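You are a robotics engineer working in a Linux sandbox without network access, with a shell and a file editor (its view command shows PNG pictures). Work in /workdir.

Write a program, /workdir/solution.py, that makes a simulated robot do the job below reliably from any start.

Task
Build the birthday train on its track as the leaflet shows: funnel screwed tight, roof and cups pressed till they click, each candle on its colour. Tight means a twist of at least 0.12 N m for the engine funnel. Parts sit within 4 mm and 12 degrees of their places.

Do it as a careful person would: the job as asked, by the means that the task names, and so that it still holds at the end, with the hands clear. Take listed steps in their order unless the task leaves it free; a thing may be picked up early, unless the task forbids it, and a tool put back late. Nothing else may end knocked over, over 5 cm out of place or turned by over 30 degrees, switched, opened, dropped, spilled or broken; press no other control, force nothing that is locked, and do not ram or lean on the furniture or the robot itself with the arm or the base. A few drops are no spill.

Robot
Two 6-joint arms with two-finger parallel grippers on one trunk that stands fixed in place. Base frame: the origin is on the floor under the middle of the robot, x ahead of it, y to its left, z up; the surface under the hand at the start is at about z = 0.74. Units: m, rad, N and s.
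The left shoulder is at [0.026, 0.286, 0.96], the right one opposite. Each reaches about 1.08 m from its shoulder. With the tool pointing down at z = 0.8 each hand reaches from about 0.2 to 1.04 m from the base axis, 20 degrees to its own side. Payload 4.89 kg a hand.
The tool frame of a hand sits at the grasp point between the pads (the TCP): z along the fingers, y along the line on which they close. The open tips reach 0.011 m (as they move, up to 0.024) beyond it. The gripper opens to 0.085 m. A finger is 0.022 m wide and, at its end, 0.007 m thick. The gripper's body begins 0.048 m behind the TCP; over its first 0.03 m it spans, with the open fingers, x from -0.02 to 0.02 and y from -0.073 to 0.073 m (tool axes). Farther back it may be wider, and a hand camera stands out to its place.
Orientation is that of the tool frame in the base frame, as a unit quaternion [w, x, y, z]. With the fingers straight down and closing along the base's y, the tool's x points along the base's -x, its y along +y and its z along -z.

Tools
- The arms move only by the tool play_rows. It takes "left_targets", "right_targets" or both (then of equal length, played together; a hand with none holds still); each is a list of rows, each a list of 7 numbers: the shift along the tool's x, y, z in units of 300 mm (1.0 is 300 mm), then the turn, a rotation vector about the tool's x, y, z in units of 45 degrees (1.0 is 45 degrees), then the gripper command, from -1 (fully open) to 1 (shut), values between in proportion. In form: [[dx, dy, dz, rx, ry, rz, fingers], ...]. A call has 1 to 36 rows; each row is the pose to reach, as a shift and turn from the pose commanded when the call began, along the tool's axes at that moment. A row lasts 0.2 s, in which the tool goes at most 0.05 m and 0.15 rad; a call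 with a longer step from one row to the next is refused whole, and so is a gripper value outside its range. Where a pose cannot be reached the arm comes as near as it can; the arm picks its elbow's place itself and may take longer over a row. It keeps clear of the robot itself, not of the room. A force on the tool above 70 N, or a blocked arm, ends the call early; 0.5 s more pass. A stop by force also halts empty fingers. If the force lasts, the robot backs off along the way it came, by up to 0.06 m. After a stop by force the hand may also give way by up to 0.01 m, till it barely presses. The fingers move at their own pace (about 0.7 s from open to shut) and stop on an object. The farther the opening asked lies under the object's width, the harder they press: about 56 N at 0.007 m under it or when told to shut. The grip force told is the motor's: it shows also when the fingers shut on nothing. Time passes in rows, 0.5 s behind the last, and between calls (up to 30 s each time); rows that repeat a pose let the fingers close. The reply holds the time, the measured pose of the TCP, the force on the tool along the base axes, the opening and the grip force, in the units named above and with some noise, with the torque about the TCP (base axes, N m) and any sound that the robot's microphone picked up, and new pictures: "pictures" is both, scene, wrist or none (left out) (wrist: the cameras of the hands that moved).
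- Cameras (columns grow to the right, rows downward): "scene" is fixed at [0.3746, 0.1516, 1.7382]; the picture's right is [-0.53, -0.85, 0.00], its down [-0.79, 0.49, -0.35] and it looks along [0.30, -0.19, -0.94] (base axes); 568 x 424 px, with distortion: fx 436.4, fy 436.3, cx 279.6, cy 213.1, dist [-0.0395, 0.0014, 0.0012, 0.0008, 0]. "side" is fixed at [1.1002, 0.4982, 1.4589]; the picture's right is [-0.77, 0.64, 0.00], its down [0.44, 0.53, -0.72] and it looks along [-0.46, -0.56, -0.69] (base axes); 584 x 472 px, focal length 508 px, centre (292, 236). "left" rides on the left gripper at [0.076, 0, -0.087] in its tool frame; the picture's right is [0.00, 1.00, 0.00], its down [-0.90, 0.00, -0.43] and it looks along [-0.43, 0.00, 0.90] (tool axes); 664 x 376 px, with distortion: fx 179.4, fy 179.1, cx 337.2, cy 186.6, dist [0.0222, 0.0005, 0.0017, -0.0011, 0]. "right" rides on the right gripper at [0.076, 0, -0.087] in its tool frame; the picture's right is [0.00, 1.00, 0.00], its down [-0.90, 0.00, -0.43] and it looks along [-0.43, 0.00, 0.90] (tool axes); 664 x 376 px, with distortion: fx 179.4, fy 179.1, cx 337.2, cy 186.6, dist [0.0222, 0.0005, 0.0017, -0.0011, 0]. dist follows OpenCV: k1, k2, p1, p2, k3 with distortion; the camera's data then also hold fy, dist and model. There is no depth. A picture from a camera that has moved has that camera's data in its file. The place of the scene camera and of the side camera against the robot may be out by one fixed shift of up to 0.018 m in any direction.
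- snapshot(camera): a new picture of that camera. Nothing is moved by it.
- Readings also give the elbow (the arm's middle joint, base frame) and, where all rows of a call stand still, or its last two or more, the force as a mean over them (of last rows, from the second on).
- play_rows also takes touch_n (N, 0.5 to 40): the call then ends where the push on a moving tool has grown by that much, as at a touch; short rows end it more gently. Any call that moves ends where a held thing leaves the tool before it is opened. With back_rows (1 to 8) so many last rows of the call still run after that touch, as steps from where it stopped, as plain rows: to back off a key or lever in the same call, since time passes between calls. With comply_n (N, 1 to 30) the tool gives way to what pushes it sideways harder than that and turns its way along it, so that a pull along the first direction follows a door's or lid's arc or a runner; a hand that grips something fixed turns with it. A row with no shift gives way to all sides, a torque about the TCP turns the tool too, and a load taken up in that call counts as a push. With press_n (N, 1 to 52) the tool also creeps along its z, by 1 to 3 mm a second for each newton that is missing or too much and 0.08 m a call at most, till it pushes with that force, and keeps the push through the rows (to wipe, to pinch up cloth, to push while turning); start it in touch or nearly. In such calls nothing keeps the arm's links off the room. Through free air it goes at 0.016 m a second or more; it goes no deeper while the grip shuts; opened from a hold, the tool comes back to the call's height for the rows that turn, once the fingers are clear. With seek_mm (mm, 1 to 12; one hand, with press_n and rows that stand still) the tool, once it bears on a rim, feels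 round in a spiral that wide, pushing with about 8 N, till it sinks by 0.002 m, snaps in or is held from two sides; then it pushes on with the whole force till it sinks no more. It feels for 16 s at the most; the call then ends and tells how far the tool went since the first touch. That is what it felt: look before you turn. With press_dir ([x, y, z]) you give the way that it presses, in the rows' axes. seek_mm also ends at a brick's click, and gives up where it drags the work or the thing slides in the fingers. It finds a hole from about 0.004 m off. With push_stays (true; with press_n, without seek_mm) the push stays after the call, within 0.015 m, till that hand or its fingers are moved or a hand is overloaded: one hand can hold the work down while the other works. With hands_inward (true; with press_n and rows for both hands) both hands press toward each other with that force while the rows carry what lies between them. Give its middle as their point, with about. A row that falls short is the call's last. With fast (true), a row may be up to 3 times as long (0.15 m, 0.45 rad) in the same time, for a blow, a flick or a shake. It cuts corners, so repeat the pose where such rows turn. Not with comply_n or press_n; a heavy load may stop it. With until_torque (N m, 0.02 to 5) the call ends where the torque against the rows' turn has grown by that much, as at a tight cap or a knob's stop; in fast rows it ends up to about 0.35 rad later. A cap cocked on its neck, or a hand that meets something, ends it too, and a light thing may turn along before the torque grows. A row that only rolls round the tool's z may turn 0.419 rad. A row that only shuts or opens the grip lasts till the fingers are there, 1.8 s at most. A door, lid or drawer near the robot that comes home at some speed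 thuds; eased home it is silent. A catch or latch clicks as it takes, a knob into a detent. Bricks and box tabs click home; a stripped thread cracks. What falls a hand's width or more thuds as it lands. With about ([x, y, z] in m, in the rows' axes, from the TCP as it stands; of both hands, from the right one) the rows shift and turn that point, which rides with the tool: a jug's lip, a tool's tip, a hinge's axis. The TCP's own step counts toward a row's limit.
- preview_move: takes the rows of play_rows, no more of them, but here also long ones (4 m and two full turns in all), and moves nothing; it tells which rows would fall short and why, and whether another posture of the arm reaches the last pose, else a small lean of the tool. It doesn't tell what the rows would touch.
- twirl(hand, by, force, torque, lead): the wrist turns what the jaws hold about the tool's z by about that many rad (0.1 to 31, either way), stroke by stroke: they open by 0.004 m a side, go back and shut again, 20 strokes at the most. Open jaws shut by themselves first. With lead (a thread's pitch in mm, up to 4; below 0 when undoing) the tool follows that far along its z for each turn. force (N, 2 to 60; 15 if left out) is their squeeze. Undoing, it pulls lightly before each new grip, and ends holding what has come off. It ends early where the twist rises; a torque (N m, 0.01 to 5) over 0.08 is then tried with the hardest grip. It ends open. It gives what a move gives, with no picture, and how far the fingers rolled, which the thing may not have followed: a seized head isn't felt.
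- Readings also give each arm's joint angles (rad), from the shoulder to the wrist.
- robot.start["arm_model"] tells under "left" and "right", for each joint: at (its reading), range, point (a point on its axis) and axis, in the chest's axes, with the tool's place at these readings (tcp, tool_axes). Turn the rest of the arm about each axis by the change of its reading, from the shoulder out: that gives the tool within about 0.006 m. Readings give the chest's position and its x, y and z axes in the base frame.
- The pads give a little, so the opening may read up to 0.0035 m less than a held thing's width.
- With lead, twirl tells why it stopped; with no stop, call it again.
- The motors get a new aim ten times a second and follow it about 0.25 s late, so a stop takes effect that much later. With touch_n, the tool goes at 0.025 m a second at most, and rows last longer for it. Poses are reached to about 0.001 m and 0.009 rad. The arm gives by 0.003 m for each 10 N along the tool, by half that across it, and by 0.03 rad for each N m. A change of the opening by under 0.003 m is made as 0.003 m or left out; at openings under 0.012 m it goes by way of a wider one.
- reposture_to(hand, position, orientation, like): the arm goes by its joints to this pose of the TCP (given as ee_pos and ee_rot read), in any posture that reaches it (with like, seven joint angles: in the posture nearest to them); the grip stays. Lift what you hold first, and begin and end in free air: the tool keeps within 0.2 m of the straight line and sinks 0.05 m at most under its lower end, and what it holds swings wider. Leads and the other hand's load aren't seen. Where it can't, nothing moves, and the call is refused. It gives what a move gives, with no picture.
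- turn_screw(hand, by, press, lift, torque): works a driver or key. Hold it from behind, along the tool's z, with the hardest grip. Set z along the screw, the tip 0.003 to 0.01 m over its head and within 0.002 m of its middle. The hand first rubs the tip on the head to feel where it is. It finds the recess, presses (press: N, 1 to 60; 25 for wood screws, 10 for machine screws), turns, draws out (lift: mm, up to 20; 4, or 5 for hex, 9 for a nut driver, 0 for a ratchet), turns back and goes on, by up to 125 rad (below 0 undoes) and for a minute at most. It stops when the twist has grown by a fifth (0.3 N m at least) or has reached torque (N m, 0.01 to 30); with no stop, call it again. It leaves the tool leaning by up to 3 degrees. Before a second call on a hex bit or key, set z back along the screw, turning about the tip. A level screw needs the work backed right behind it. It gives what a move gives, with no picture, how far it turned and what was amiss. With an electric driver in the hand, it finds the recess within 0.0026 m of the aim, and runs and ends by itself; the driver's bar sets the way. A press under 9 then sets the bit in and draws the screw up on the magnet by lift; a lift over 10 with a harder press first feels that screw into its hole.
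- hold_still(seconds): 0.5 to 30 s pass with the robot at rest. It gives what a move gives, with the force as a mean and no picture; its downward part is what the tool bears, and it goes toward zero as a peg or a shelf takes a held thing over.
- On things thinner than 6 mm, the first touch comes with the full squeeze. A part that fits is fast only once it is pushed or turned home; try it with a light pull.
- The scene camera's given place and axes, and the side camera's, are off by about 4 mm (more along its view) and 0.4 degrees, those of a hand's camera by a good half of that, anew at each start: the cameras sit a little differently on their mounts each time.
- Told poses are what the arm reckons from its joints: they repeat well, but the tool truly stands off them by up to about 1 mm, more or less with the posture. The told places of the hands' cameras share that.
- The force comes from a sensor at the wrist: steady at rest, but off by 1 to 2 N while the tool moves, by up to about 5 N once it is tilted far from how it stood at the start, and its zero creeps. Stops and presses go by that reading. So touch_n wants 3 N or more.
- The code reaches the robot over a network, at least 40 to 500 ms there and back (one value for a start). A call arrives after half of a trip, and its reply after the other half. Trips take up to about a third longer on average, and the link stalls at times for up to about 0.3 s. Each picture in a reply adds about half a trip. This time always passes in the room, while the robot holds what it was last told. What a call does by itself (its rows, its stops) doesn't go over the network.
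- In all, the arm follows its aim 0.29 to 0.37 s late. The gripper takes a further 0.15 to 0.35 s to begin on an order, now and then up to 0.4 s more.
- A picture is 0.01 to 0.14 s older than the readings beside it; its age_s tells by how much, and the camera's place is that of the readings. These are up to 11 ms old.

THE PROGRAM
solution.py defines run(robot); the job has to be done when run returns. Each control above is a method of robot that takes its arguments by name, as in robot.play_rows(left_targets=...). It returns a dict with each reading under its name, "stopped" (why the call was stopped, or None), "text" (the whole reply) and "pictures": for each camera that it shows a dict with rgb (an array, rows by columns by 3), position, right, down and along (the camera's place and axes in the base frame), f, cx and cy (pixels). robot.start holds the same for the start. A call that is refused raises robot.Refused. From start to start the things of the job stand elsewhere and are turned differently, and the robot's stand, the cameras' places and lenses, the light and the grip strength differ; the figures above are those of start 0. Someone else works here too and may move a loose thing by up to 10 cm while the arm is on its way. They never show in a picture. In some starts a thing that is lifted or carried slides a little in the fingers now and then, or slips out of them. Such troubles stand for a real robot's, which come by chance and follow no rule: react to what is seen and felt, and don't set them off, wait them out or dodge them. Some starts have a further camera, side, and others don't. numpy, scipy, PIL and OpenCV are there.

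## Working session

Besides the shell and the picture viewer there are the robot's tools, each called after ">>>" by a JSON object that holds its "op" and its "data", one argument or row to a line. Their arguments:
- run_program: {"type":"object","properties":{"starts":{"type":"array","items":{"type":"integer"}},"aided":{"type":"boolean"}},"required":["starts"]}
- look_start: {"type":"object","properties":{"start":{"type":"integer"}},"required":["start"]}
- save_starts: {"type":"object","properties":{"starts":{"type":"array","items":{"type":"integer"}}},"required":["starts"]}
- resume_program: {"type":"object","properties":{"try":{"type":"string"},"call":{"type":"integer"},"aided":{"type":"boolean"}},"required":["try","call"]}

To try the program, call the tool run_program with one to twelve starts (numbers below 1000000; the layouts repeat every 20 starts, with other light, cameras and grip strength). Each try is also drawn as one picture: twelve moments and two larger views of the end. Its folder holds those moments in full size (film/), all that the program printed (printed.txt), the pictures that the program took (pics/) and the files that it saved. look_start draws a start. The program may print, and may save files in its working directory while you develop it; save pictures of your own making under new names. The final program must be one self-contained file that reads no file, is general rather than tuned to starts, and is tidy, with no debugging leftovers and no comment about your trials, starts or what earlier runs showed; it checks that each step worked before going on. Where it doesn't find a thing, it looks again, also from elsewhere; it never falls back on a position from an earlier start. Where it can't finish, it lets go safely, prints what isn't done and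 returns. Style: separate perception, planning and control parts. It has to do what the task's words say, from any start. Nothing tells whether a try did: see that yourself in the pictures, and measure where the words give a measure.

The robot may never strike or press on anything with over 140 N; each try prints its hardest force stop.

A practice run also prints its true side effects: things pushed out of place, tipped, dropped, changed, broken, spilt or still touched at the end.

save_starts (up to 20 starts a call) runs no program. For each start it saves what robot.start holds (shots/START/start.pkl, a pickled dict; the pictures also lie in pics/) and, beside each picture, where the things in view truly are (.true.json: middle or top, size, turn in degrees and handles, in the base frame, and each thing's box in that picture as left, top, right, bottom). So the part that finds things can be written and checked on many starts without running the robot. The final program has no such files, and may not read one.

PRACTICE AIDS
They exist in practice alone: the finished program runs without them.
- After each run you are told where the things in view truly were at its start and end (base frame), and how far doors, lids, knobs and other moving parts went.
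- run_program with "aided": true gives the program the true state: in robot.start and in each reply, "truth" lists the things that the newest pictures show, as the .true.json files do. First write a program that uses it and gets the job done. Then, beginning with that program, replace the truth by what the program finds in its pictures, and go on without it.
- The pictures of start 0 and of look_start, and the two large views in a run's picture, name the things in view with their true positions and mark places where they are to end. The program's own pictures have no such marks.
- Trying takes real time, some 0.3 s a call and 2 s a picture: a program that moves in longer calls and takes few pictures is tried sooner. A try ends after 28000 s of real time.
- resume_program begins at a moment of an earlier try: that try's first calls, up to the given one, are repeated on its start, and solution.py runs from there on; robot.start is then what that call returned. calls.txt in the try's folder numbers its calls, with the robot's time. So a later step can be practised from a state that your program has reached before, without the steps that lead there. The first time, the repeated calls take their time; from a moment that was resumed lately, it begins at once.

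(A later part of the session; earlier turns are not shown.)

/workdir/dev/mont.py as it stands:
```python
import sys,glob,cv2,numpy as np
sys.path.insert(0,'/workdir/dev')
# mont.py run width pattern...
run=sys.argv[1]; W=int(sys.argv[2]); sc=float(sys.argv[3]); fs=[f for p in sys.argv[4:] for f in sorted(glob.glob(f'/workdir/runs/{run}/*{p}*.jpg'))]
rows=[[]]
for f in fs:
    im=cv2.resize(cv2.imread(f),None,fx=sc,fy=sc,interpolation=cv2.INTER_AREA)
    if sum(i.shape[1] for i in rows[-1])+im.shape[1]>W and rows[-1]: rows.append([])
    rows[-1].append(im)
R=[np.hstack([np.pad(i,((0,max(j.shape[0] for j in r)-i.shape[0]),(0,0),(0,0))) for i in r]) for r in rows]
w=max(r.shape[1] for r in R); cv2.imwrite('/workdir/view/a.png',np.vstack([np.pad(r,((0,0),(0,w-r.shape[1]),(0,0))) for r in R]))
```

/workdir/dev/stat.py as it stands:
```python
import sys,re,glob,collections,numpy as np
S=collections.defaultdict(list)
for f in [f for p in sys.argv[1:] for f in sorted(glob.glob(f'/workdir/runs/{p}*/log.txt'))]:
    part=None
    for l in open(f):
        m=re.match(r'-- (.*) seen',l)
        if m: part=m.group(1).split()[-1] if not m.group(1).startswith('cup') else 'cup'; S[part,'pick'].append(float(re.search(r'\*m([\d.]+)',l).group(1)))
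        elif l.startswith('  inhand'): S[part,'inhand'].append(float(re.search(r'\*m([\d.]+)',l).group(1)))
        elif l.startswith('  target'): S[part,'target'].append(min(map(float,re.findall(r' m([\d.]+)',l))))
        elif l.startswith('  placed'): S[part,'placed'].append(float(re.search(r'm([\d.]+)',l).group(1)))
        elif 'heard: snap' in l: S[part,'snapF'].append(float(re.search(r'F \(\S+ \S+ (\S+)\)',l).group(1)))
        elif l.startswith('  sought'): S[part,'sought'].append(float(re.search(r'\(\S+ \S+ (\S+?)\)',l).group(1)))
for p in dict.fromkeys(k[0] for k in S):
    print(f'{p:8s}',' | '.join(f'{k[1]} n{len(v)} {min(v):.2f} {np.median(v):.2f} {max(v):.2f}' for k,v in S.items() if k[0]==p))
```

>>> {"op": "run_program", "data": {
  "starts": [0,7,8,9,10,11,12,13]
}}

```text
start 0: the program ran to its end; ended at 765 s after 329 calls; force stops 0; side effects: none; picture: runs/016_start0/film.png
truly, at the start (base frame, m): train track middle [0.796, -0.083, 0.759], turned -90.0 degrees; engine chassis middle [0.678, 0.132, 0.774], turned -94.0 degrees; engine boiler middle [0.654, 0.27, 0.758], turned 8.0 degrees; engine cab middle [0.954, 0.198, 0.76], turned 92.0 degrees; train wagon middle [0.674, -0.013, 0.754], turned -90.0 degrees; birthday candle middle [0.732, -0.428, 0.78], turned -69.0 degrees; train wagon middle [0.537, 0.048, 0.754], turned 8.0 degrees; birthday candle middle [0.654, -0.458, 0.78], turned -69.0 degrees; train wagon middle [0.614, -0.282, 0.754], turned -38.0 degrees; birthday candle middle [0.772, -0.413, 0.78], turned -69.0 degrees; train wagon middle [0.4, 0.024, 0.754], turned -27.0 degrees; birthday candle middle [0.693, -0.443, 0.78], turned -69.0 degrees; sun figure middle [0.83, 0.306, 0.791],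 turned -74.0 degrees; number figure middle [0.849, 0.244, 0.791], turned -74.0 degrees; engine funnel middle [0.503, -0.171, 0.754], turned -68.0 degrees; cab roof middle [0.665, 0.345, 0.747], turned 149.0 degrees
truly, at the end (base frame, m): train track middle [0.796, -0.083, 0.759], turned -90.0 degrees; engine chassis middle [0.78, 0.08, 0.785], turned -90.0 degrees; engine boiler middle [0.78, 0.099, 0.791], turned -90.0 degrees; engine cab middle [0.78, 0.049, 0.793], turned 180.0 degrees; train wagon middle [0.779, -0.022, 0.765], turned -90.0 degrees; birthday candle middle [0.779, -0.023, 0.807], turned -43.0 degrees; train wagon middle [0.78, -0.101, 0.765], turned -89.0 degrees; birthday candle middle [0.78, -0.101, 0.807], turned -39.0 degrees; train wagon middle [0.779, -0.181, 0.765], turned -91.0 degrees; birthday candle middle [0.779, -0.181, 0.807], turned -40.0 degrees; train wagon middle [0.779, -0.261, 0.765], turned -89.0 degrees; birthday candle middle [0.779, -0.261, 0.807], turned -58.0 degrees; sun figure middle [0.835, 0.03, 0.797], turned -90.0 degrees; number figure middle [0.835, -0.155, 0.797], turned -89.0 degrees; engine funnel middle [0.78, 0.102, 0.817], turned -50.0 degrees; cab roof middle [0.78, 0.048, 0.821], turned 180.0 degrees
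Trying again: the left hand was stopped: stopped in row 4 (left hand): the held thing left the tool; the commanded pose is now the measured one

start 7: the program ran to its end; ended at 873 s after 327 calls; force stops 0; side effects: none; picture: runs/016_start7/film.png
truly, at the start (base frame, m): train track middle [0.787, -0.082, 0.759], turned -91.0 degrees; engine chassis middle [0.704, 0.36, 0.774], turned 117.0 degrees; engine boiler middle [0.511, 0.202, 0.758], turned 78.0 degrees; engine cab middle [0.673, 0.248, 0.76], turned -79.0 degrees; train wagon middle [0.472, -0.173, 0.754], turned 64.0 degrees; birthday candle middle [0.735, -0.394, 0.78], turned -67.0 degrees; train wagon middle [0.499, -0.027, 0.754], turned 38.0 degrees; birthday candle middle [0.658, -0.427, 0.78], turned -67.0 degrees; train wagon middle [0.462, -0.284, 0.754], turned 18.0 degrees; birthday candle middle [0.773, -0.377, 0.78], turned -67.0 degrees; train wagon middle [0.639, 0.015, 0.754], turned -149.0 degrees; birthday candle middle [0.696, -0.411, 0.78], turned -67.0 degrees; sun figure middle [0.916, 0.292, 0.791], turned -114.0 degrees; number figure middle [0.89, 0.233, 0.791], turned -114.0 degrees; engine funnel middle [0.796, 0.204, 0.754], turned -90.0 degrees; cab roof middle [0.674, 0.109, 0.747], turned 156.0 degrees
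truly, at the end (base frame, m): train track middle [0.787, -0.082, 0.759], turned -91.0 degrees; engine chassis middle [0.776, 0.081, 0.785], turned -90.0 degrees; engine boiler middle [0.775, 0.1, 0.791], turned -91.0 degrees; engine cab middle [0.775, 0.049, 0.793], turned -90.0 degrees; train wagon middle [0.774, -0.021, 0.765], turned -91.0 degrees; birthday candle middle [0.774, -0.022, 0.807], turned -42.0 degrees; train wagon middle [0.771, -0.101, 0.765], turned -93.0 degrees; birthday candle middle [0.771, -0.102, 0.807], turned -40.0 degrees; train wagon middle [0.767, -0.181, 0.765], turned -91.0 degrees; birthday candle middle [0.767, -0.182, 0.807], turned -47.0 degrees; train wagon middle [0.765, -0.261, 0.765], turned -92.0 degrees; birthday candle middle [0.765, -0.261, 0.807], turned -56.0 degrees; sun figure middle [0.829, 0.029, 0.797], turned 89.0 degrees; number figure middle [0.824, -0.155, 0.797], turned -91.0 degrees; engine funnel middle [0.776, 0.103, 0.817], turned -112.0 degrees; cab roof middle [0.775, 0.049, 0.821], turned -180.0 degrees
Trying again: the funnel is not where it was
Trying again: the funnel is not where it was

start 8: the program ran to its end; ended at 882 s after 341 calls; force stops 0; side effects: none; picture: runs/016_start8/film.png
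truly, at the start (base frame, m): train track middle [0.846, 0.025, 0.759], turned -90.0 degrees; engine chassis middle [0.531, 0.19, 0.774], turned -6.0 degrees; engine boiler middle [0.777, 0.355, 0.758], turned -6.0 degrees; engine cab middle [0.913, 0.433, 0.76], turned 26.0 degrees; train wagon middle [0.727, -0.11, 0.754], turned -79.0 degrees; birthday candle middle [0.762, -0.259, 0.78], turned -91.0 degrees; train wagon middle [0.684, 0.196, 0.754], turned 76.0 degrees; birthday candle middle [0.678, -0.257, 0.78], turned -91.0 degrees; train wagon middle [0.703, 0.078, 0.754], turned 31.0 degrees; birthday candle middle [0.804, -0.259, 0.78], turned -91.0 degrees; train wagon middle [0.589, -0.121, 0.754], turned 10.0 degrees; birthday candle middle [0.72, -0.258, 0.78], turned -91.0 degrees; sun figure middle [0.954, 0.284, 0.791], turned -71.0 degrees; number figure middle [0.975, 0.222, 0.791], turned -71.0 degrees; engine funnel middle [0.552, 0.089, 0.754], turned 78.0 degrees; cab roof middle [0.729, 0.453, 0.747], turned 172.0 degrees
truly, at the end (base frame, m): train track middle [0.846, 0.026, 0.759], turned -90.0 degrees; engine chassis middle [0.83, 0.189, 0.785], turned -89.0 degrees; engine boiler middle [0.829, 0.208, 0.791], turned -89.0 degrees; engine cab middle [0.83, 0.157, 0.793], turned 1.0 degrees; train wagon middle [0.83, 0.086, 0.765], turned -90.0 degrees; birthday candle middle [0.831, 0.086, 0.807], turned 152.0 degrees; train wagon middle [0.831, 0.006, 0.765], turned -90.0 degrees; birthday candle middle [0.831, 0.006, 0.807], turned -65.0 degrees; train wagon middle [0.831, -0.074, 0.765], turned -89.0 degrees; birthday candle middle [0.831, -0.075, 0.807], turned -88.0 degrees; train wagon middle [0.831, -0.155, 0.765],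 turned -89.0 degrees; birthday candle middle [0.831, -0.155, 0.807], turned -81.0 degrees; sun figure middle [0.885, 0.139, 0.797], turned -89.0 degrees; number figure middle [0.886, -0.046, 0.797], turned -90.0 degrees; engine funnel middle [0.829, 0.21, 0.817], turned 90.0 degrees; cab roof middle [0.83, 0.156, 0.821], turned -179.0 degrees
Trying again: the left hand was stopped: stopped in row 2 (left hand): the held thing left the tool; the commanded pose is now the measured one

start 9: the program ran to its end; ended at 748 s after 319 calls; force stops 0; side effects: none; picture: runs/016_start9/film.png
truly, at the start (base frame, m): train track middle [0.796, -0.083, 0.759], turned -90.0 degrees; engine chassis middle [0.632, 0.118, 0.774], turned 3.0 degrees; engine boiler middle [0.717, 0.303, 0.758], turned -26.0 degrees; engine cab middle [0.904, 0.276, 0.76], turned 75.0 degrees; train wagon middle [0.47, -0.16, 0.754], turned -138.0 degrees; birthday candle middle [0.791, -0.414, 0.78], turned -87.0 degrees; train wagon middle [0.614, 0.0, 0.754], turned 124.0 degrees; birthday candle middle [0.707, -0.418, 0.78], turned -87.0 degrees; train wagon middle [0.603, -0.317, 0.754], turned 178.0 degrees; birthday candle middle [0.833, -0.412, 0.78], turned -87.0 degrees; train wagon middle [0.491, -0.038, 0.754], turned 102.0 degrees; birthday candle middle [0.749, -0.416, 0.78], turned -87.0 degrees; sun figure middle [0.82, 0.326, 0.791], turned -74.0 degrees; number figure middle [0.838, 0.263, 0.791], turned -74.0 degrees; engine funnel middle [0.542, 0.22, 0.754], turned -121.0 degrees; cab roof middle [0.722, 0.23, 0.747], turned -66.0 degrees
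truly, at the end (base frame, m): train track middle [0.796, -0.083, 0.759], turned -90.0 degrees; engine chassis middle [0.781, 0.081, 0.785], turned -89.0 degrees; engine boiler middle [0.78, 0.1, 0.791], turned -88.0 degrees; engine cab middle [0.781, 0.049, 0.793], turned 90.0 degrees; train wagon middle [0.781, -0.021, 0.765], turned -91.0 degrees; birthday candle middle [0.78, -0.021, 0.807], turned -69.0 degrees; train wagon middle [0.781, -0.102, 0.765], turned -90.0 degrees; birthday candle middle [0.781, -0.102, 0.807], turned -61.0 degrees; train wagon middle [0.78, -0.183, 0.765], turned -90.0 degrees; birthday candle middle [0.779, -0.183, 0.807], turned -95.0 degrees; train wagon middle [0.781, -0.262, 0.765], turned -90.0 degrees; birthday candle middle [0.781, -0.262, 0.807], turned -85.0 degrees; sun figure middle [0.835, 0.031, 0.797], turned -90.0 degrees; number figure middle [0.836, -0.155, 0.797], turned -90.0 degrees; engine funnel middle [0.78, 0.103, 0.817], turned -145.0 degrees; cab roof middle [0.781, 0.049, 0.821], turned -89.0 degrees

start 10: the program ran to its end; ended at 275 s after 98 calls; force stops 0; side effects: none; picture: runs/016_start10/film.png
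truly, at the start (base frame, m): train track middle [0.746, 0.017, 0.759], turned -90.0 degrees; engine chassis middle [0.623, 0.122, 0.774], turned -95.0 degrees; engine boiler middle [0.773, 0.319, 0.758], turned 52.0 degrees; engine cab middle [0.759, 0.426, 0.76], turned -11.0 degrees; train wagon middle [0.497, -0.333, 0.754], turned 34.0 degrees; birthday candle middle [0.684, -0.314, 0.78], turned -101.0 degrees; train wagon middle [0.445, 0.134, 0.754], turned -91.0 degrees; birthday candle middle [0.602, -0.299, 0.78], turned -101.0 degrees; train wagon middle [0.587, -0.038, 0.754], turned -55.0 degrees; birthday candle middle [0.725, -0.322, 0.78], turned -101.0 degrees; train wagon middle [0.439, 0.019, 0.754], turned -75.0 degrees; birthday candle middle [0.643, -0.307, 0.78], turned -101.0 degrees; sun figure middle [0.909, 0.366, 0.791], turned -119.0 degrees; number figure middle [0.878, 0.309, 0.791], turned -119.0 degrees; engine funnel middle [0.52, 0.41, 0.754], turned -121.0 degrees; cab roof middle [0.504, 0.275, 0.747], turned -32.0 degrees
truly, at the end (base frame, m): train track middle [0.747, 0.018, 0.759], turned -90.0 degrees; engine chassis middle [0.731, 0.183, 0.785], turned -91.0 degrees; engine boiler middle [0.773, 0.319, 0.758], turned 52.0 degrees; engine cab middle [0.73, 0.151, 0.793], turned 0.0 degrees; train wagon middle [0.497, -0.333, 0.754], turned 34.0 degrees; birthday candle middle [0.684, -0.314, 0.78], turned -101.0 degrees; train wagon middle [0.445, 0.134, 0.754], turned -91.0 degrees; birthday candle middle [0.602, -0.299, 0.78], turned -101.0 degrees; train wagon middle [0.587, -0.038, 0.754], turned -55.0 degrees; birthday candle middle [0.725, -0.322, 0.78], turned -101.0 degrees; train wagon middle [0.439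, 0.019, 0.754], turned -75.0 degrees; birthday candle middle [0.643, -0.307, 0.78], turned -101.0 degrees; sun figure middle [0.909, 0.366, 0.791], turned -119.0 degrees; number figure middle [0.878, 0.309, 0.791], turned -119.0 degrees; engine funnel middle [0.52, 0.41, 0.754], turned -121.0 degrees; cab roof middle [0.504, 0.275, 0.747], turned -32.0 degrees
Trying again: the cab does not sit in its place
Not done: the cab is lost

start 11: the program ran to its end; ended at 806 s after 348 calls; force stops 0; side effects: none; picture: runs/016_start11/film.png
truly, at the start (base frame, m): train track middle [0.846, -0.033, 0.759], turned -90.0 degrees; engine chassis middle [0.717, 0.087, 0.774], turned 117.0 degrees; engine boiler middle [0.962, 0.452, 0.758], turned -108.0 degrees; engine cab middle [0.605, 0.201, 0.76], turned -96.0 degrees; train wagon middle [0.71, -0.345, 0.754], turned 97.0 degrees; birthday candle middle [0.892, -0.406, 0.78], turned -88.0 degrees; train wagon middle [0.569, 0.092, 0.754], turned 132.0 degrees; birthday candle middle [0.808, -0.409, 0.78], turned -88.0 degrees; train wagon middle [0.579, -0.017, 0.754], turned -164.0 degrees; birthday candle middle [0.934, -0.405, 0.78], turned -88.0 degrees; train wagon middle [0.582, -0.174, 0.754], turned 76.0 degrees; birthday candle middle [0.85, -0.407, 0.78], turned -88.0 degrees; sun figure middle [0.875, 0.329, 0.791], turned -90.0 degrees; number figure middle [0.875, 0.264, 0.791], turned -90.0 degrees; engine funnel middle [0.661, 0.3, 0.754], turned 34.0 degrees; cab roof middle [0.708, 0.23, 0.747], turned 122.0 degrees
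truly, at the end (base frame, m): train track middle [0.846, -0.032, 0.759], turned -90.0 degrees; engine chassis middle [0.83, 0.132, 0.785], turned -89.0 degrees; engine boiler middle [0.829, 0.151, 0.791], turned -90.0 degrees; engine cab middle [0.83, 0.1, 0.793], turned -89.0 degrees; train wagon middle [0.829, 0.03, 0.765], turned -91.0 degrees; birthday candle middle [0.829, 0.03, 0.807], turned -66.0 degrees; train wagon middle [0.829, -0.05, 0.765], turned -90.0 degrees; birthday candle middle [0.828, -0.05, 0.807], turned -69.0 degrees; train wagon middle [0.829, -0.131, 0.765], turned -90.0 degrees; birthday candle middle [0.828, -0.131, 0.807], turned -58.0 degrees; train wagon middle [0.829, -0.211, 0.765], turned -89.0 degrees; birthday candle middle [0.829, -0.212, 0.807], turned -82.0 degrees; sun figure middle [0.885, 0.081, 0.797], turned 90.0 degrees; number figure middle [0.884, -0.105, 0.797], turned -90.0 degrees; engine funnel middle [0.83, 0.153, 0.817], turned 25.0 degrees; cab roof middle [0.83, 0.099, 0.821], turned 91.0 degrees
Trying again: the left hand was stopped: stopped in row 9 (left hand): the held thing left the tool; the commanded pose is now the measured one

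start 12: the program ran to its end; ended at 261 s after 103 calls; force stops 0; side effects: none; picture: runs/016_start12/film.png
truly, at the start (base frame, m): train track middle [0.796, -0.132, 0.759], turned -90.0 degrees; engine chassis middle [0.615, 0.003, 0.774], turned -86.0 degrees; engine boiler middle [0.639, 0.169, 0.758], turned -65.0 degrees; engine cab middle [0.936, 0.184, 0.76], turned -162.0 degrees; train wagon middle [0.671, -0.15, 0.754], turned -87.0 degrees; birthday candle middle [0.822, -0.483, 0.78], turned -116.0 degrees; train wagon middle [0.512, -0.101, 0.754], turned 156.0 degrees; birthday candle middle [0.747, -0.446, 0.78], turned -116.0 degrees; train wagon middle [0.42, -0.338, 0.754], turned 136.0 degrees; birthday candle middle [0.86, -0.501, 0.78], turned -116.0 degrees; train wagon middle [0.431, 0.113, 0.754], turned -59.0 degrees; birthday candle middle [0.784, -0.464, 0.78], turned -116.0 degrees; sun figure middle [0.763, 0.261, 0.791], turned -127.0 degrees; number figure middle [0.723, 0.209, 0.791], turned -127.0 degrees; engine funnel middle [0.545, 0.061, 0.754], turned 8.0 degrees; cab roof middle [0.561, 0.232, 0.747], turned -143.0 degrees
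truly, at the end (base frame, m): train track middle [0.795, -0.131, 0.759], turned -90.0 degrees; engine chassis middle [0.778, 0.033, 0.785], turned -89.0 degrees; engine boiler middle [0.639, 0.169, 0.758], turned -65.0 degrees; engine cab middle [0.778, 0.001, 0.793], turned -178.0 degrees; train wagon middle [0.671, -0.15, 0.754], turned -87.0 degrees; birthday candle middle [0.822, -0.483, 0.78], turned -116.0 degrees; train wagon middle [0.512, -0.101, 0.754], turned 156.0 degrees; birthday candle middle [0.747, -0.446, 0.78], turned -116.0 degrees; train wagon middle [0.42, -0.338, 0.754], turned 136.0 degrees; birthday candle middle [0.86, -0.501, 0.78], turned -116.0 degrees; train wagon middle [0.431, 0.113, 0.754], turned -59.0 degrees; birthday candle middle [0.784, -0.464, 0.78], turned -116.0 degrees; sun figure middle [0.763, 0.261, 0.791], turned -127.0 degrees; number figure middle [0.723, 0.209, 0.791], turned -127.0 degrees; engine funnel middle [0.545, 0.061, 0.754], turned 8.0 degrees; cab roof middle [0.561, 0.232, 0.747], turned -143.0 degrees
Trying again: the cab does not sit in its place
Not done: the cab is lost

start 13: the program ran to its end; ended at 740 s after 323 calls; force stops 0; side effects: none; picture: runs/016_start13/film.png
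truly, at the start (base frame, m): train track middle [0.749, -0.01, 0.759], turned -89.0 degrees; engine chassis middle [0.425, 0.289, 0.774], turned 89.0 degrees; engine boiler middle [0.668, 0.376, 0.758], turned 28.0 degrees; engine cab middle [0.677, 0.306, 0.76], turned 71.0 degrees; train wagon middle [0.48, -0.188, 0.754], turned -89.0 degrees; birthday candle middle [0.743, -0.326, 0.78], turned -92.0 degrees; train wagon middle [0.545, 0.025, 0.754], turned -10.0 degrees; birthday candle middle [0.659, -0.323, 0.78], turned -92.0 degrees; train wagon middle [0.621, -0.171, 0.754], turned -126.0 degrees; birthday candle middle [0.785, -0.328, 0.78], turned -92.0 degrees; train wagon middle [0.552, 0.254, 0.754], turned -29.0 degrees; birthday candle middle [0.701, -0.325, 0.78], turned -92.0 degrees; sun figure middle [0.755, 0.403, 0.791], turned -72.0 degrees; number figure middle [0.775, 0.341, 0.791], turned -72.0 degrees; engine funnel middle [0.636, 0.233, 0.754], turned -179.0 degrees; cab roof middle [0.58, 0.423, 0.747], turned -160.0 degrees
truly, at the end (base frame, m): train track middle [0.749, -0.01, 0.759], turned -89.0 degrees; engine chassis middle [0.731, 0.152, 0.785], turned -89.0 degrees; engine boiler middle [0.731, 0.172, 0.791], turned -89.0 degrees; engine cab middle [0.732, 0.121, 0.793], turned 91.0 degrees; train wagon middle [0.731, 0.05, 0.765], turned -89.0 degrees; birthday candle middle [0.731, 0.05, 0.807], turned -66.0 degrees; train wagon middle [0.732, -0.03, 0.765], turned -89.0 degrees; birthday candle middle [0.732, -0.03, 0.807], turned -70.0 degrees; train wagon middle [0.734, -0.11, 0.765], turned -89.0 degrees; birthday candle middle [0.734, -0.11, 0.807], turned -68.0 degrees; train wagon middle [0.736, -0.19,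 0.765], turned -89.0 degrees; birthday candle middle [0.737, -0.19, 0.807], turned -84.0 degrees; sun figure middle [0.787, 0.103, 0.797], turned -89.0 degrees; number figure middle [0.789, -0.081, 0.797], turned -89.0 degrees; engine funnel middle [0.731, 0.174, 0.817], turned 161.0 degrees; cab roof middle [0.731, 0.12, 0.821], turned -180.0 degrees
```

```bash
cd /workdir; for s in 0 8 11; do echo == $s; grep -B3 -A6 "Trying" runs/016_start$s/log.txt | cut -c1-190; done; for s in 7 10 12; do echo == $s; grep -m1 -B9 -A4 "Trying" runs/016_start$s/log.txt | cut -c1-190; done; grep -E "inhand m" runs/016_start*/log.txt | cut -c1-200
```

```text
== 0
  t 140.2 cpu 30 call 50
-- boiler seen True *m0.83(-0.67 0.19 0.21)(0.18 0.08 -0.40) m0.60 (0.651 0.270 0.740)
  grip left y tilt 0 gap 32.9 F (0.0 0.3 0.4) N 45.1 
Trying again: the left hand was stopped: stopped in row 4 (left hand): the held thing left the tool; the commanded pose is now the measured one
  SETBACK call 57 t 152.7 [('left', 'boiler', '(0.665 0.258 0.849)', 0.0237, 0.024), ('right', None, '(0.420 -0.520 1.070)', 0.0851, 0.085)] stopped in row 4 (left hand): the held thing left
  search missing []
-- boiler seen True *m0.82(-0.86 0.36 0.48)(0.22 0.10 -0.28) m0.60 (0.661 0.268 0.740)
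  grip left y tilt 0 gap 32.9 F (0.2 0.4 0.2) N 54.4 
  inhand *m0.78(0.02 -0.04 -0.12)(-0.06 -0.05 -0.01) m0.79(0.10 -0.02 -0.26)(-0.15 -0.05 -0.01) gap 32.9
  target True m0.80(-0.48 0.17 -0.10)(0.03 -0.01 -0.18)
== 8
  t 153.2 cpu 30 call 51
-- boiler seen True *m0.71(-0.30 0.62 -0.19)(0.27 -0.03 -0.39) m0.53 (0.774 0.356 0.740)
  grip left y tilt 0 gap 32.8 F (-0.4 0.5 0.3) N 32.3 
Trying again: the left hand was stopped: stopped in row 2 (left hand): the held thing left the tool; the commanded pose is now the measured one
  SETBACK call 57 t 165.4 [('left', 'boiler', '(0.777 0.356 0.788)', 0.024, 0.024), ('right', None, '(0.422 -0.522 1.072)', 0.0852, 0.085)] stopped in row 2 (left hand): the held thing left 
  search missing []
-- boiler seen True *m0.78(-0.60 0.69 0.11)(0.31 -0.06 -0.32) m0.55 (0.779 0.356 0.740)
  grip left y tilt 1 gap 32.8 F (-1.0 -0.3 1.0) N 38.7 
  inhand *m0.67(-0.08 0.11 -0.31)(0.02 0.18 0.12) m0.68(0.22 0.14 -0.86)(-0.04 0.25 0.17) gap 32.8
  target True m0.72(0.76 2.32 -0.21)(0.01 -0.00 -0.15)
== 11
  t 109.8 cpu 31 call 37
-- chassis seen True *m0.82(0.47 -0.71 -0.43)(0.09 -0.18 0.40) m0.51 (0.717 0.087 0.739)
  grip left y tilt 0 gap 46.7 F (0.6 -0.6 0.1) N 45.9 
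Trying again: the left hand was stopped: stopped in row 9 (left hand): the held thing left the tool; the commanded pose is now the measured one
  SETBACK call 44 t 125.0 [('left', 'chassis', '(0.739 0.117 0.812)', 0.0381, 0.038), ('right', None, '(0.420 -0.520 1.071)', 0.0852, 0.085)] stopped in row 9 (left hand): the held thing lef
  search missing []
-- chassis seen True *m0.85(0.78 -0.49 -0.75)(0.18 -0.15 0.15) m0.52 (0.711 0.087 0.739)
  grip left y tilt 0 gap 46.7 F (0.1 0.0 0.3) N 46.3 
  inhand *m0.83(0.22 -0.06 -0.19)(0.23 0.07 -0.02) m0.84(0.33 -0.05 -0.51)(0.28 -0.07 -0.05) gap 46.7
  target True m0.95(-0.80 -0.27 -0.41)(-0.02 0.14 -0.25)
== 7
  t 151.2 cpu 29 call 50
-- boiler seen True *m0.76(-0.23 0.16 -0.68)(0.06 0.23 -0.31) m0.55 (0.510 0.199 0.739)
  grip left y tilt 0 gap 32.9 F (-0.2 0.1 0.1) N 51.6 
  inhand m0.41(-0.93 -0.00 -0.56)(0.12 0.38 -0.00) *m0.75(0.15 0.11 -4.18)(-0.26 0.26 -0.14) gap 32.9
  target True m0.86(0.14 0.04 0.09)(0.10 -0.02 -0.17)
  felt (-0.56 -0.09 0.47)(0.14 0.14 -0.01) F (0.0 0.7 0.4) M [-0.1, -0.01, 0.02] gap 32.9 stopped in row 19 (left hand): touch
  placed m0.65(-1.06 0.03 0.12)(0.01 0.25 0.76)
  t 186.6 cpu 31 call 63
-- funnel seen False *m0.20(4.02 -2.22 4.42)(-2.46 -4.03 -0.34) (0.794 0.205 0.740)
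Trying again: the funnel is not where it was
  SETBACK call 65 t 192.3 [('left', None, '(0.794 0.205 0.811)', 0.0444, 0.0436), ('right', None, '(0.422 -0.520 1.072)', 0.0852, 0.085)] 
  search missing []
-- funnel seen False *m0.25(5.43 -2.46 -0.76)(-4.89 -2.75 0.79) (0.832 0.264 0.740)
Trying again: the funnel is not where it was
== 10
  t 110.1 cpu 26 call 36
-- cab seen True *m0.93(-0.44 -0.01 0.58)(0.02 0.06 -0.58) (0.760 0.427 0.741)
  grip left y tilt 0 gap 34.0 F (0.5 0.3 0.0) N 53.1 
  inhand *m0.91(0.25 0.01 -0.15)(0.05 -0.17 -0.10) m0.90(0.31 -0.05 -0.27)(0.32 -0.27 -0.08) gap 34.0
  target True m0.80(0.14 0.22 0.02)(0.04 -0.08 -0.20)
  felt (0.40 -0.24 36.90)(0.10 0.09 -0.29) F (0.3 -0.3 -0.8) M [0.03, 0.05, -0.01] gap 34.0 stopped in row 9 (left hand): touch
  sought (0.40 -0.44 19.70)(0.10 0.09 -0.29) F (0.2 -0.2 -0.5) M [0.04, 0.04, 0.0] gap 34.0 
  sought (-0.40 2.66 -0.00)(-0.36 -0.14 0.05) F (-0.8 -7.6 7.8) M [0.13, 0.19, 0.07] gap 34.0 the left tool went since the first touch: [-0.0012, 0.0032, 0.0001]
  placed m0.85(-1.13 2.65 1.32)(-0.14 0.02 0.16)
Trying again: the cab does not sit in its place
  SETBACK call 51 t 158.4 [('left', None, '(0.730 0.155 0.852)', 0.0425, 0.042), ('right', None, '(0.421 -0.520 1.070)', 0.0853, 0.085)] 
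  search missing ['cab']
  search missing ['cab']
  search missing ['cab']
== 12
  t 108.9 cpu 29 call 39
-- cab seen True *m0.94(-0.62 -0.28 1.03)(-0.10 -0.02 -0.25) (0.936 0.183 0.741)
  grip left y tilt 0 gap 33.9 F (1.5 -0.3 0.5) N 57.1 
  inhand *m0.88(0.13 0.10 -0.17)(-0.03 -0.16 0.11) m0.88(0.20 0.12 -0.31)(-0.17 -0.29 0.11) gap 33.9
  target True m0.83(0.71 0.18 0.34)(0.06 -0.13 0.50)
  felt (-0.08 -0.21 37.74)(-0.41 -0.12 0.13) F (1.1 0.3 -0.4) M [-0.03, 0.16, 0.01] gap 33.9 stopped in row 9 (left hand): touch
  sought (0.22 0.09 21.14)(0.04 -0.12 0.13) F (0.5 -0.6 -0.2) M [0.09, 0.07, 0.0] gap 33.9 
  sought (-1.98 2.59 1.04)(-0.30 -0.01 1.39) F (-2.1 -7.1 7.3) M [0.04, 0.04, 0.0] gap 33.9 the left tool went since the first touch: [-0.0021, 0.0025, 0.0]
  placed m0.89(-1.98 2.30 1.42)(-0.29 -0.26 1.25)
Trying again: the cab does not sit in its place
  SETBACK call 55 t 156.0 [('left', None, '(0.778 0.004 0.851)', 0.0423, 0.042), ('right', None, '(0.419 -0.519 1.070)', 0.0556, 0.055)] 
  search missing ['cab']
  search missing ['cab']
  search missing ['cab']
runs/016_start0/log.txt:  inhand m0.25(0.10 0.01 0.07)(0.00 0.06 0.00) *m0.67(-3.37 0.00 6.59)(-0.00 1.11 0.00) gap 8.0
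runs/016_start7/log.txt:  inhand m0.41(-0.93 -0.00 -0.56)(0.12 0.38 -0.00) *m0.75(0.15 0.11 -4.18)(-0.26 0.26 -0.14) gap 32.9
runs/016_start7/log.txt:  inhand m0.54(0.18 0.05 0.32)(0.08 0.34 -0.10) *m0.77(-0.11 0.05 1.07)(0.02 2.00 -0.12) gap 42.0
runs/016_start7/log.txt:  inhand m0.36(0.95 0.08 0.79)(0.04 -0.60 0.06) *m0.74(-0.03 -0.41 4.46)(0.19 0.66 -0.04) gap 46.8
runs/016_start7/log.txt:  inhand m0.59(-0.72 -0.19 -0.49)(-0.02 -0.01 0.00) *m0.78(-0.18 -0.16 -2.23)(-0.13 -1.69 0.00) gap 26.0
runs/016_start7/log.txt:  inhand m0.62(-0.90 -0.14 -0.59)(-0.01 -0.02 0.00) *m0.81(-0.29 -0.19 -2.93)(-0.13 -3.13 0.00) gap 26.0
runs/016_start9/log.txt:  inhand m0.71(0.13 0.21 0.04)(0.01 -0.04 0.00) *m0.84(-0.69 0.34 -0.09)(0.07 -6.25 -0.01) gap 26.7
```

```bash
cd /workdir && grep -A12 -m1 "funnel seen False" runs/016_start7/log.txt | cut -c1-150 | tail -9; python dev/mont.py 016_start7 1700 0.66 pick_funnel; grep -h -E "HEARD|False" runs/016_start*/log.txt | cut -c1-200; python dev/stat.py 016
```

```text
-- funnel seen False *m0.25(5.43 -2.46 -0.76)(-4.89 -2.75 0.79) (0.832 0.264 0.740)
Trying again: the funnel is not where it was
  SETBACK call 70 t 204.0 [('left', None, '(0.833 0.264 0.800)', 0.0437, 0.0436), ('right', None, '(0.422 -0.520 1.072)', 0.0852, 0.085)] 
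  search missing []
-- funnel seen True *m0.85(-0.87 -0.21 0.05)(-0.08 0.06 0.50) (0.833 0.265 0.740)
  grip left y tilt 1 gap 25.6 F (-0.1 0.4 0.0) N 50.9 
  inhand *m0.70(0.09 0.04 0.07)(-0.01 0.03 -0.00) m0.71(0.30 0.07 -0.05)(-0.10 1.06 -0.00) gap 25.6
  target True m0.63(-0.48 0.18 0.21)(-0.07 -0.02 0.85)
  felt (0.80 -0.00 2.31)(-0.03 0.05 -0.31) F (-0.2 0.4 0.7) M [-0.08, -0.06, 0.02] gap 25.6 stopped in row 7 (left hand): touch
-- funnel seen False *m0.20(4.02 -2.22 4.42)(-2.46 -4.03 -0.34) (0.794 0.205 0.740)
-- funnel seen False *m0.25(5.43 -2.46 -0.76)(-4.89 -2.75 0.79) (0.832 0.264 0.740)
chassis  pick n11 0.79 0.82 0.87 | inhand n8 0.71 0.82 0.91 | target n8 0.73 0.82 0.95 | placed n8 0.74 0.78 0.82
cab      pick n8 0.85 0.91 0.99 | inhand n8 0.80 0.87 0.91 | target n8 0.69 0.80 0.84 | placed n8 0.78 0.85 0.89 | sought n8 -0.14 10.37 28.56
boiler   pick n8 0.71 0.80 0.85 | inhand n6 0.67 0.74 0.78 | target n6 0.69 0.76 0.88 | placed n6 0.53 0.66 0.77
funnel   pick n8 0.20 0.85 0.88 | inhand n6 0.65 0.70 0.72 | target n6 0.61 0.70 0.79 | placed n6 0.68 0.72 0.78
roof     pick n6 0.81 0.89 0.90 | inhand n6 0.71 0.80 0.81 | target n6 0.64 0.69 0.77 | placed n6 0.62 0.72 0.80 | snapF n6 1.10 15.85 21.30 | sought n1 4.93 4.93 4.93
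wagon    pick n24 0.79 0.85 0.89 | inhand n24 0.59 0.77 0.88 | target n24 0.46 0.81 0.93 | placed n24 0.68 0.77 0.94
cup      pick n25 0.73 0.82 0.89 | inhand n24 0.62 0.78 0.89 | target n24 0.68 0.85 0.97 | placed n24 0.57 0.72 0.82 | snapF n24 18.10 28.80 38.30 | sought n6 0.52 1.36 6.12
candle   pick n24 0.63 0.77 0.92 | inhand n24 0.54 0.71 0.85 | target n24 0.73 0.81 0.85 | placed n24 0.55 0.76 0.85
number   pick n6 0.65 0.72 0.80 | inhand n6 0.16 0.58 0.77 | target n6 0.69 0.74 0.80 | sought n7 -1.16 2.61 14.91 | placed n6 0.81 0.87 0.94
sun      pick n6 0.86 0.92 0.96 | inhand n6 0.71 0.73 0.75 | target n6 0.69 0.80 0.86 | placed n6 0.91 0.96 0.98 | sought n2 0.83 3.23 5.63
```

View /workdir/view/a.png

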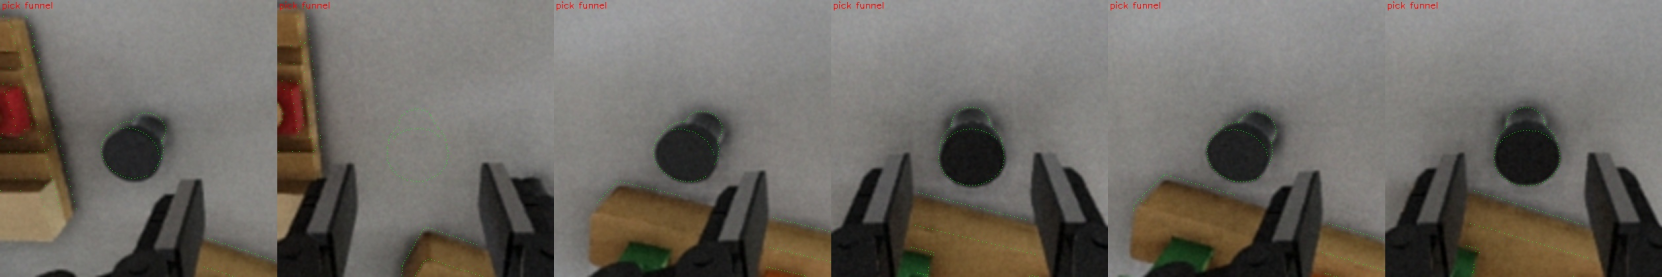

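```bash
cd /workdir && ls runs/016_start0 | grep -v -E "^(d0|ov|state)"; for f in runs/01[56]_start*/log.txt; do awk -v f=$f '/^-- /{p=($2=="number"||$2=="sun")} p&&/^--|grip|inhand|felt|sought/{print substr(f,8,9), $0}' $f | sed -e 's/M \[.*\] gap//; s/stopped in row.*//; s/the [a-z]* tool went since the first touch//' | cut -c1-130; done | awk '/--/{n=$3; next} /grip/{g=$3" "$4" "$6; next} /inhand/{next} {print n,g,$0}' | grep -v -E "felt \(\S+ \S+ -?[012]\.[0-9]+\)"; grep -h twirled runs/01[56]_start*/log.txt | sed 's/.*rolled//' | cut -c1-50 | tr '\n' ';'
```

```text
calls.txt
film
film.png
log.txt
pics
printed.txt
solution.py
number left y 20 5_start3/   felt (0.09 0.40 12.53)(-0.05 -0.16 -0.27) F (0.5 -0.1 -0.7)  8.0 
number left y 20 5_start3/   sought (-0.01 0.90 12.13)(-0.13 -0.24 -0.26) F (-0.1 1.0 7.8)  8.0 
number left y 20 5_start3/   sought (-0.81 0.60 -0.47)(-0.12 -0.73 -0.25) F (0.6 -0.4 0.3)  8.0 : [-0.001, -0.0002, -0.0126] | 
number right y 1 5_start5/   felt (-0.90 0.27 13.60)(0.10 -0.29 0.12) F (-1.2 0.3 0.6)  8.0 
number right y 1 5_start5/   sought (-0.20 0.17 13.30)(0.18 -0.21 0.12) F (-2.6 -0.6 7.5)  8.0 
number right y 1 5_start5/   sought (0.40 -0.83 -0.70)(0.43 -0.61 -0.13) F (-0.6 0.0 -0.3)  8.0 : [0.0007, -0.0012, -0.0139] | 
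number left y 30 6_start0/   felt (0.26 0.51 12.37)(-0.13 -0.18 0.27) F (0.8 1.0 0.0)  8.0 
number left y 30 6_start0/   sought (-0.04 0.81 -0.23)(-0.21 -0.26 0.29) F (0.0 0.9 6.5)  8.0 
number left y 20 6_start7/   felt (-0.43 -0.38 13.14)(0.45 0.06 0.18) F (0.6 0.7 -0.6)  7.9 
number left y 20 6_start7/   sought (-0.33 0.02 4.54)(0.69 -0.02 0.19) F (0.9 3.1 0.5)  7.9 
number left y 20 6_start7/   sought (1.07 1.22 -1.16)(-0.45 0.36 -0.53) F (-3.3 -1.1 8.1)  7.9 : [0.0013, 0.0011, -0.0005]
number left y 20 6_start8/   felt (-0.01 1.33 15.01)(-0.21 -0.20 -0.35) F (-1.1 1.6 0.7)  8.0 
number left y 20 6_start8/   sought (0.09 1.23 14.91)(-0.07 -0.18 -0.28) F (-2.1 3.3 7.6)  8.0 
number left y 20 6_start8/   sought (-0.41 2.83 2.61)(-1.54 -0.68 -0.27) F (-1.7 -0.8 1.3)  8.0 : [-0.0004, 0.0015, -0.0123] | 
sun left y 0 6_start8/   felt (0.65 -0.25 14.13)(0.03 -0.42 -0.12) F (-0.3 1.1 1.7)  8.0 
sun left y 0 6_start8/   sought (0.15 0.35 5.63)(-0.05 -0.34 -0.12) F (-0.9 0.8 0.4)  8.0 
sun left y 0 6_start8/   sought (1.35 3.35 0.83)(-0.78 0.39 0.85) F (-5.8 -5.0 10.1)  8.0 : [0.0011, 0.0033, -0.0001]
number left y 30 6_start9/   felt (0.64 0.17 12.93)(-0.06 -0.21 -0.07) F (-1.3 -0.1 0.5)  8.1 
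number left y 30 6_start9/   sought (0.54 0.37 12.93)(-0.06 -0.25 -0.23) F (-2.6 0.3 8.6)  8.1 
number left y 30 6_start9/   sought (-2.26 0.87 -1.07)(-0.40 -1.01 0.06) F (-1.0 0.3 1.8)  8.1 : [-0.0027, 0.0002, -0.014] | 
: 18.5 | strokes: 7;: 0.332 | strokes: 2 | stopped: the twist at the w;: 18.326 | strokes: 7;: 0.663 | strokes: 2 | stopped: the twist at the w;: 18.5 | strokes: 7;: 0.314 | strokes: 2 | stopped: the twist at the w;: 18.326 | strokes: 7;: 0.681 | strokes: 2 | stopped: the twist at the w;: 18.326 | strokes: 7;: 0.646 | strokes: 2 | stopped: the twist at the w;: 18.326 | strokes: 7;: 0.663 | strokes: 2 | stopped: the twist at the w;: 18.5 | strokes: 7;: 0.332 | strokes: 2 | stopped: the twist at the w;: 18.326 | strokes: 7;: 0.681 | strokes: 2 | stopped: the twist at the w;: 18.326 | strokes: 7;: 0.506 | strokes: 2 | stopped: the twist at the w;: 18.5 | strokes: 7;: 0.506 | strokes: 2 | stopped: the twist at the w;: 18.326 | strokes: 7;: 0.489 | strokes: 2 | stopped: the twist at the w;
```

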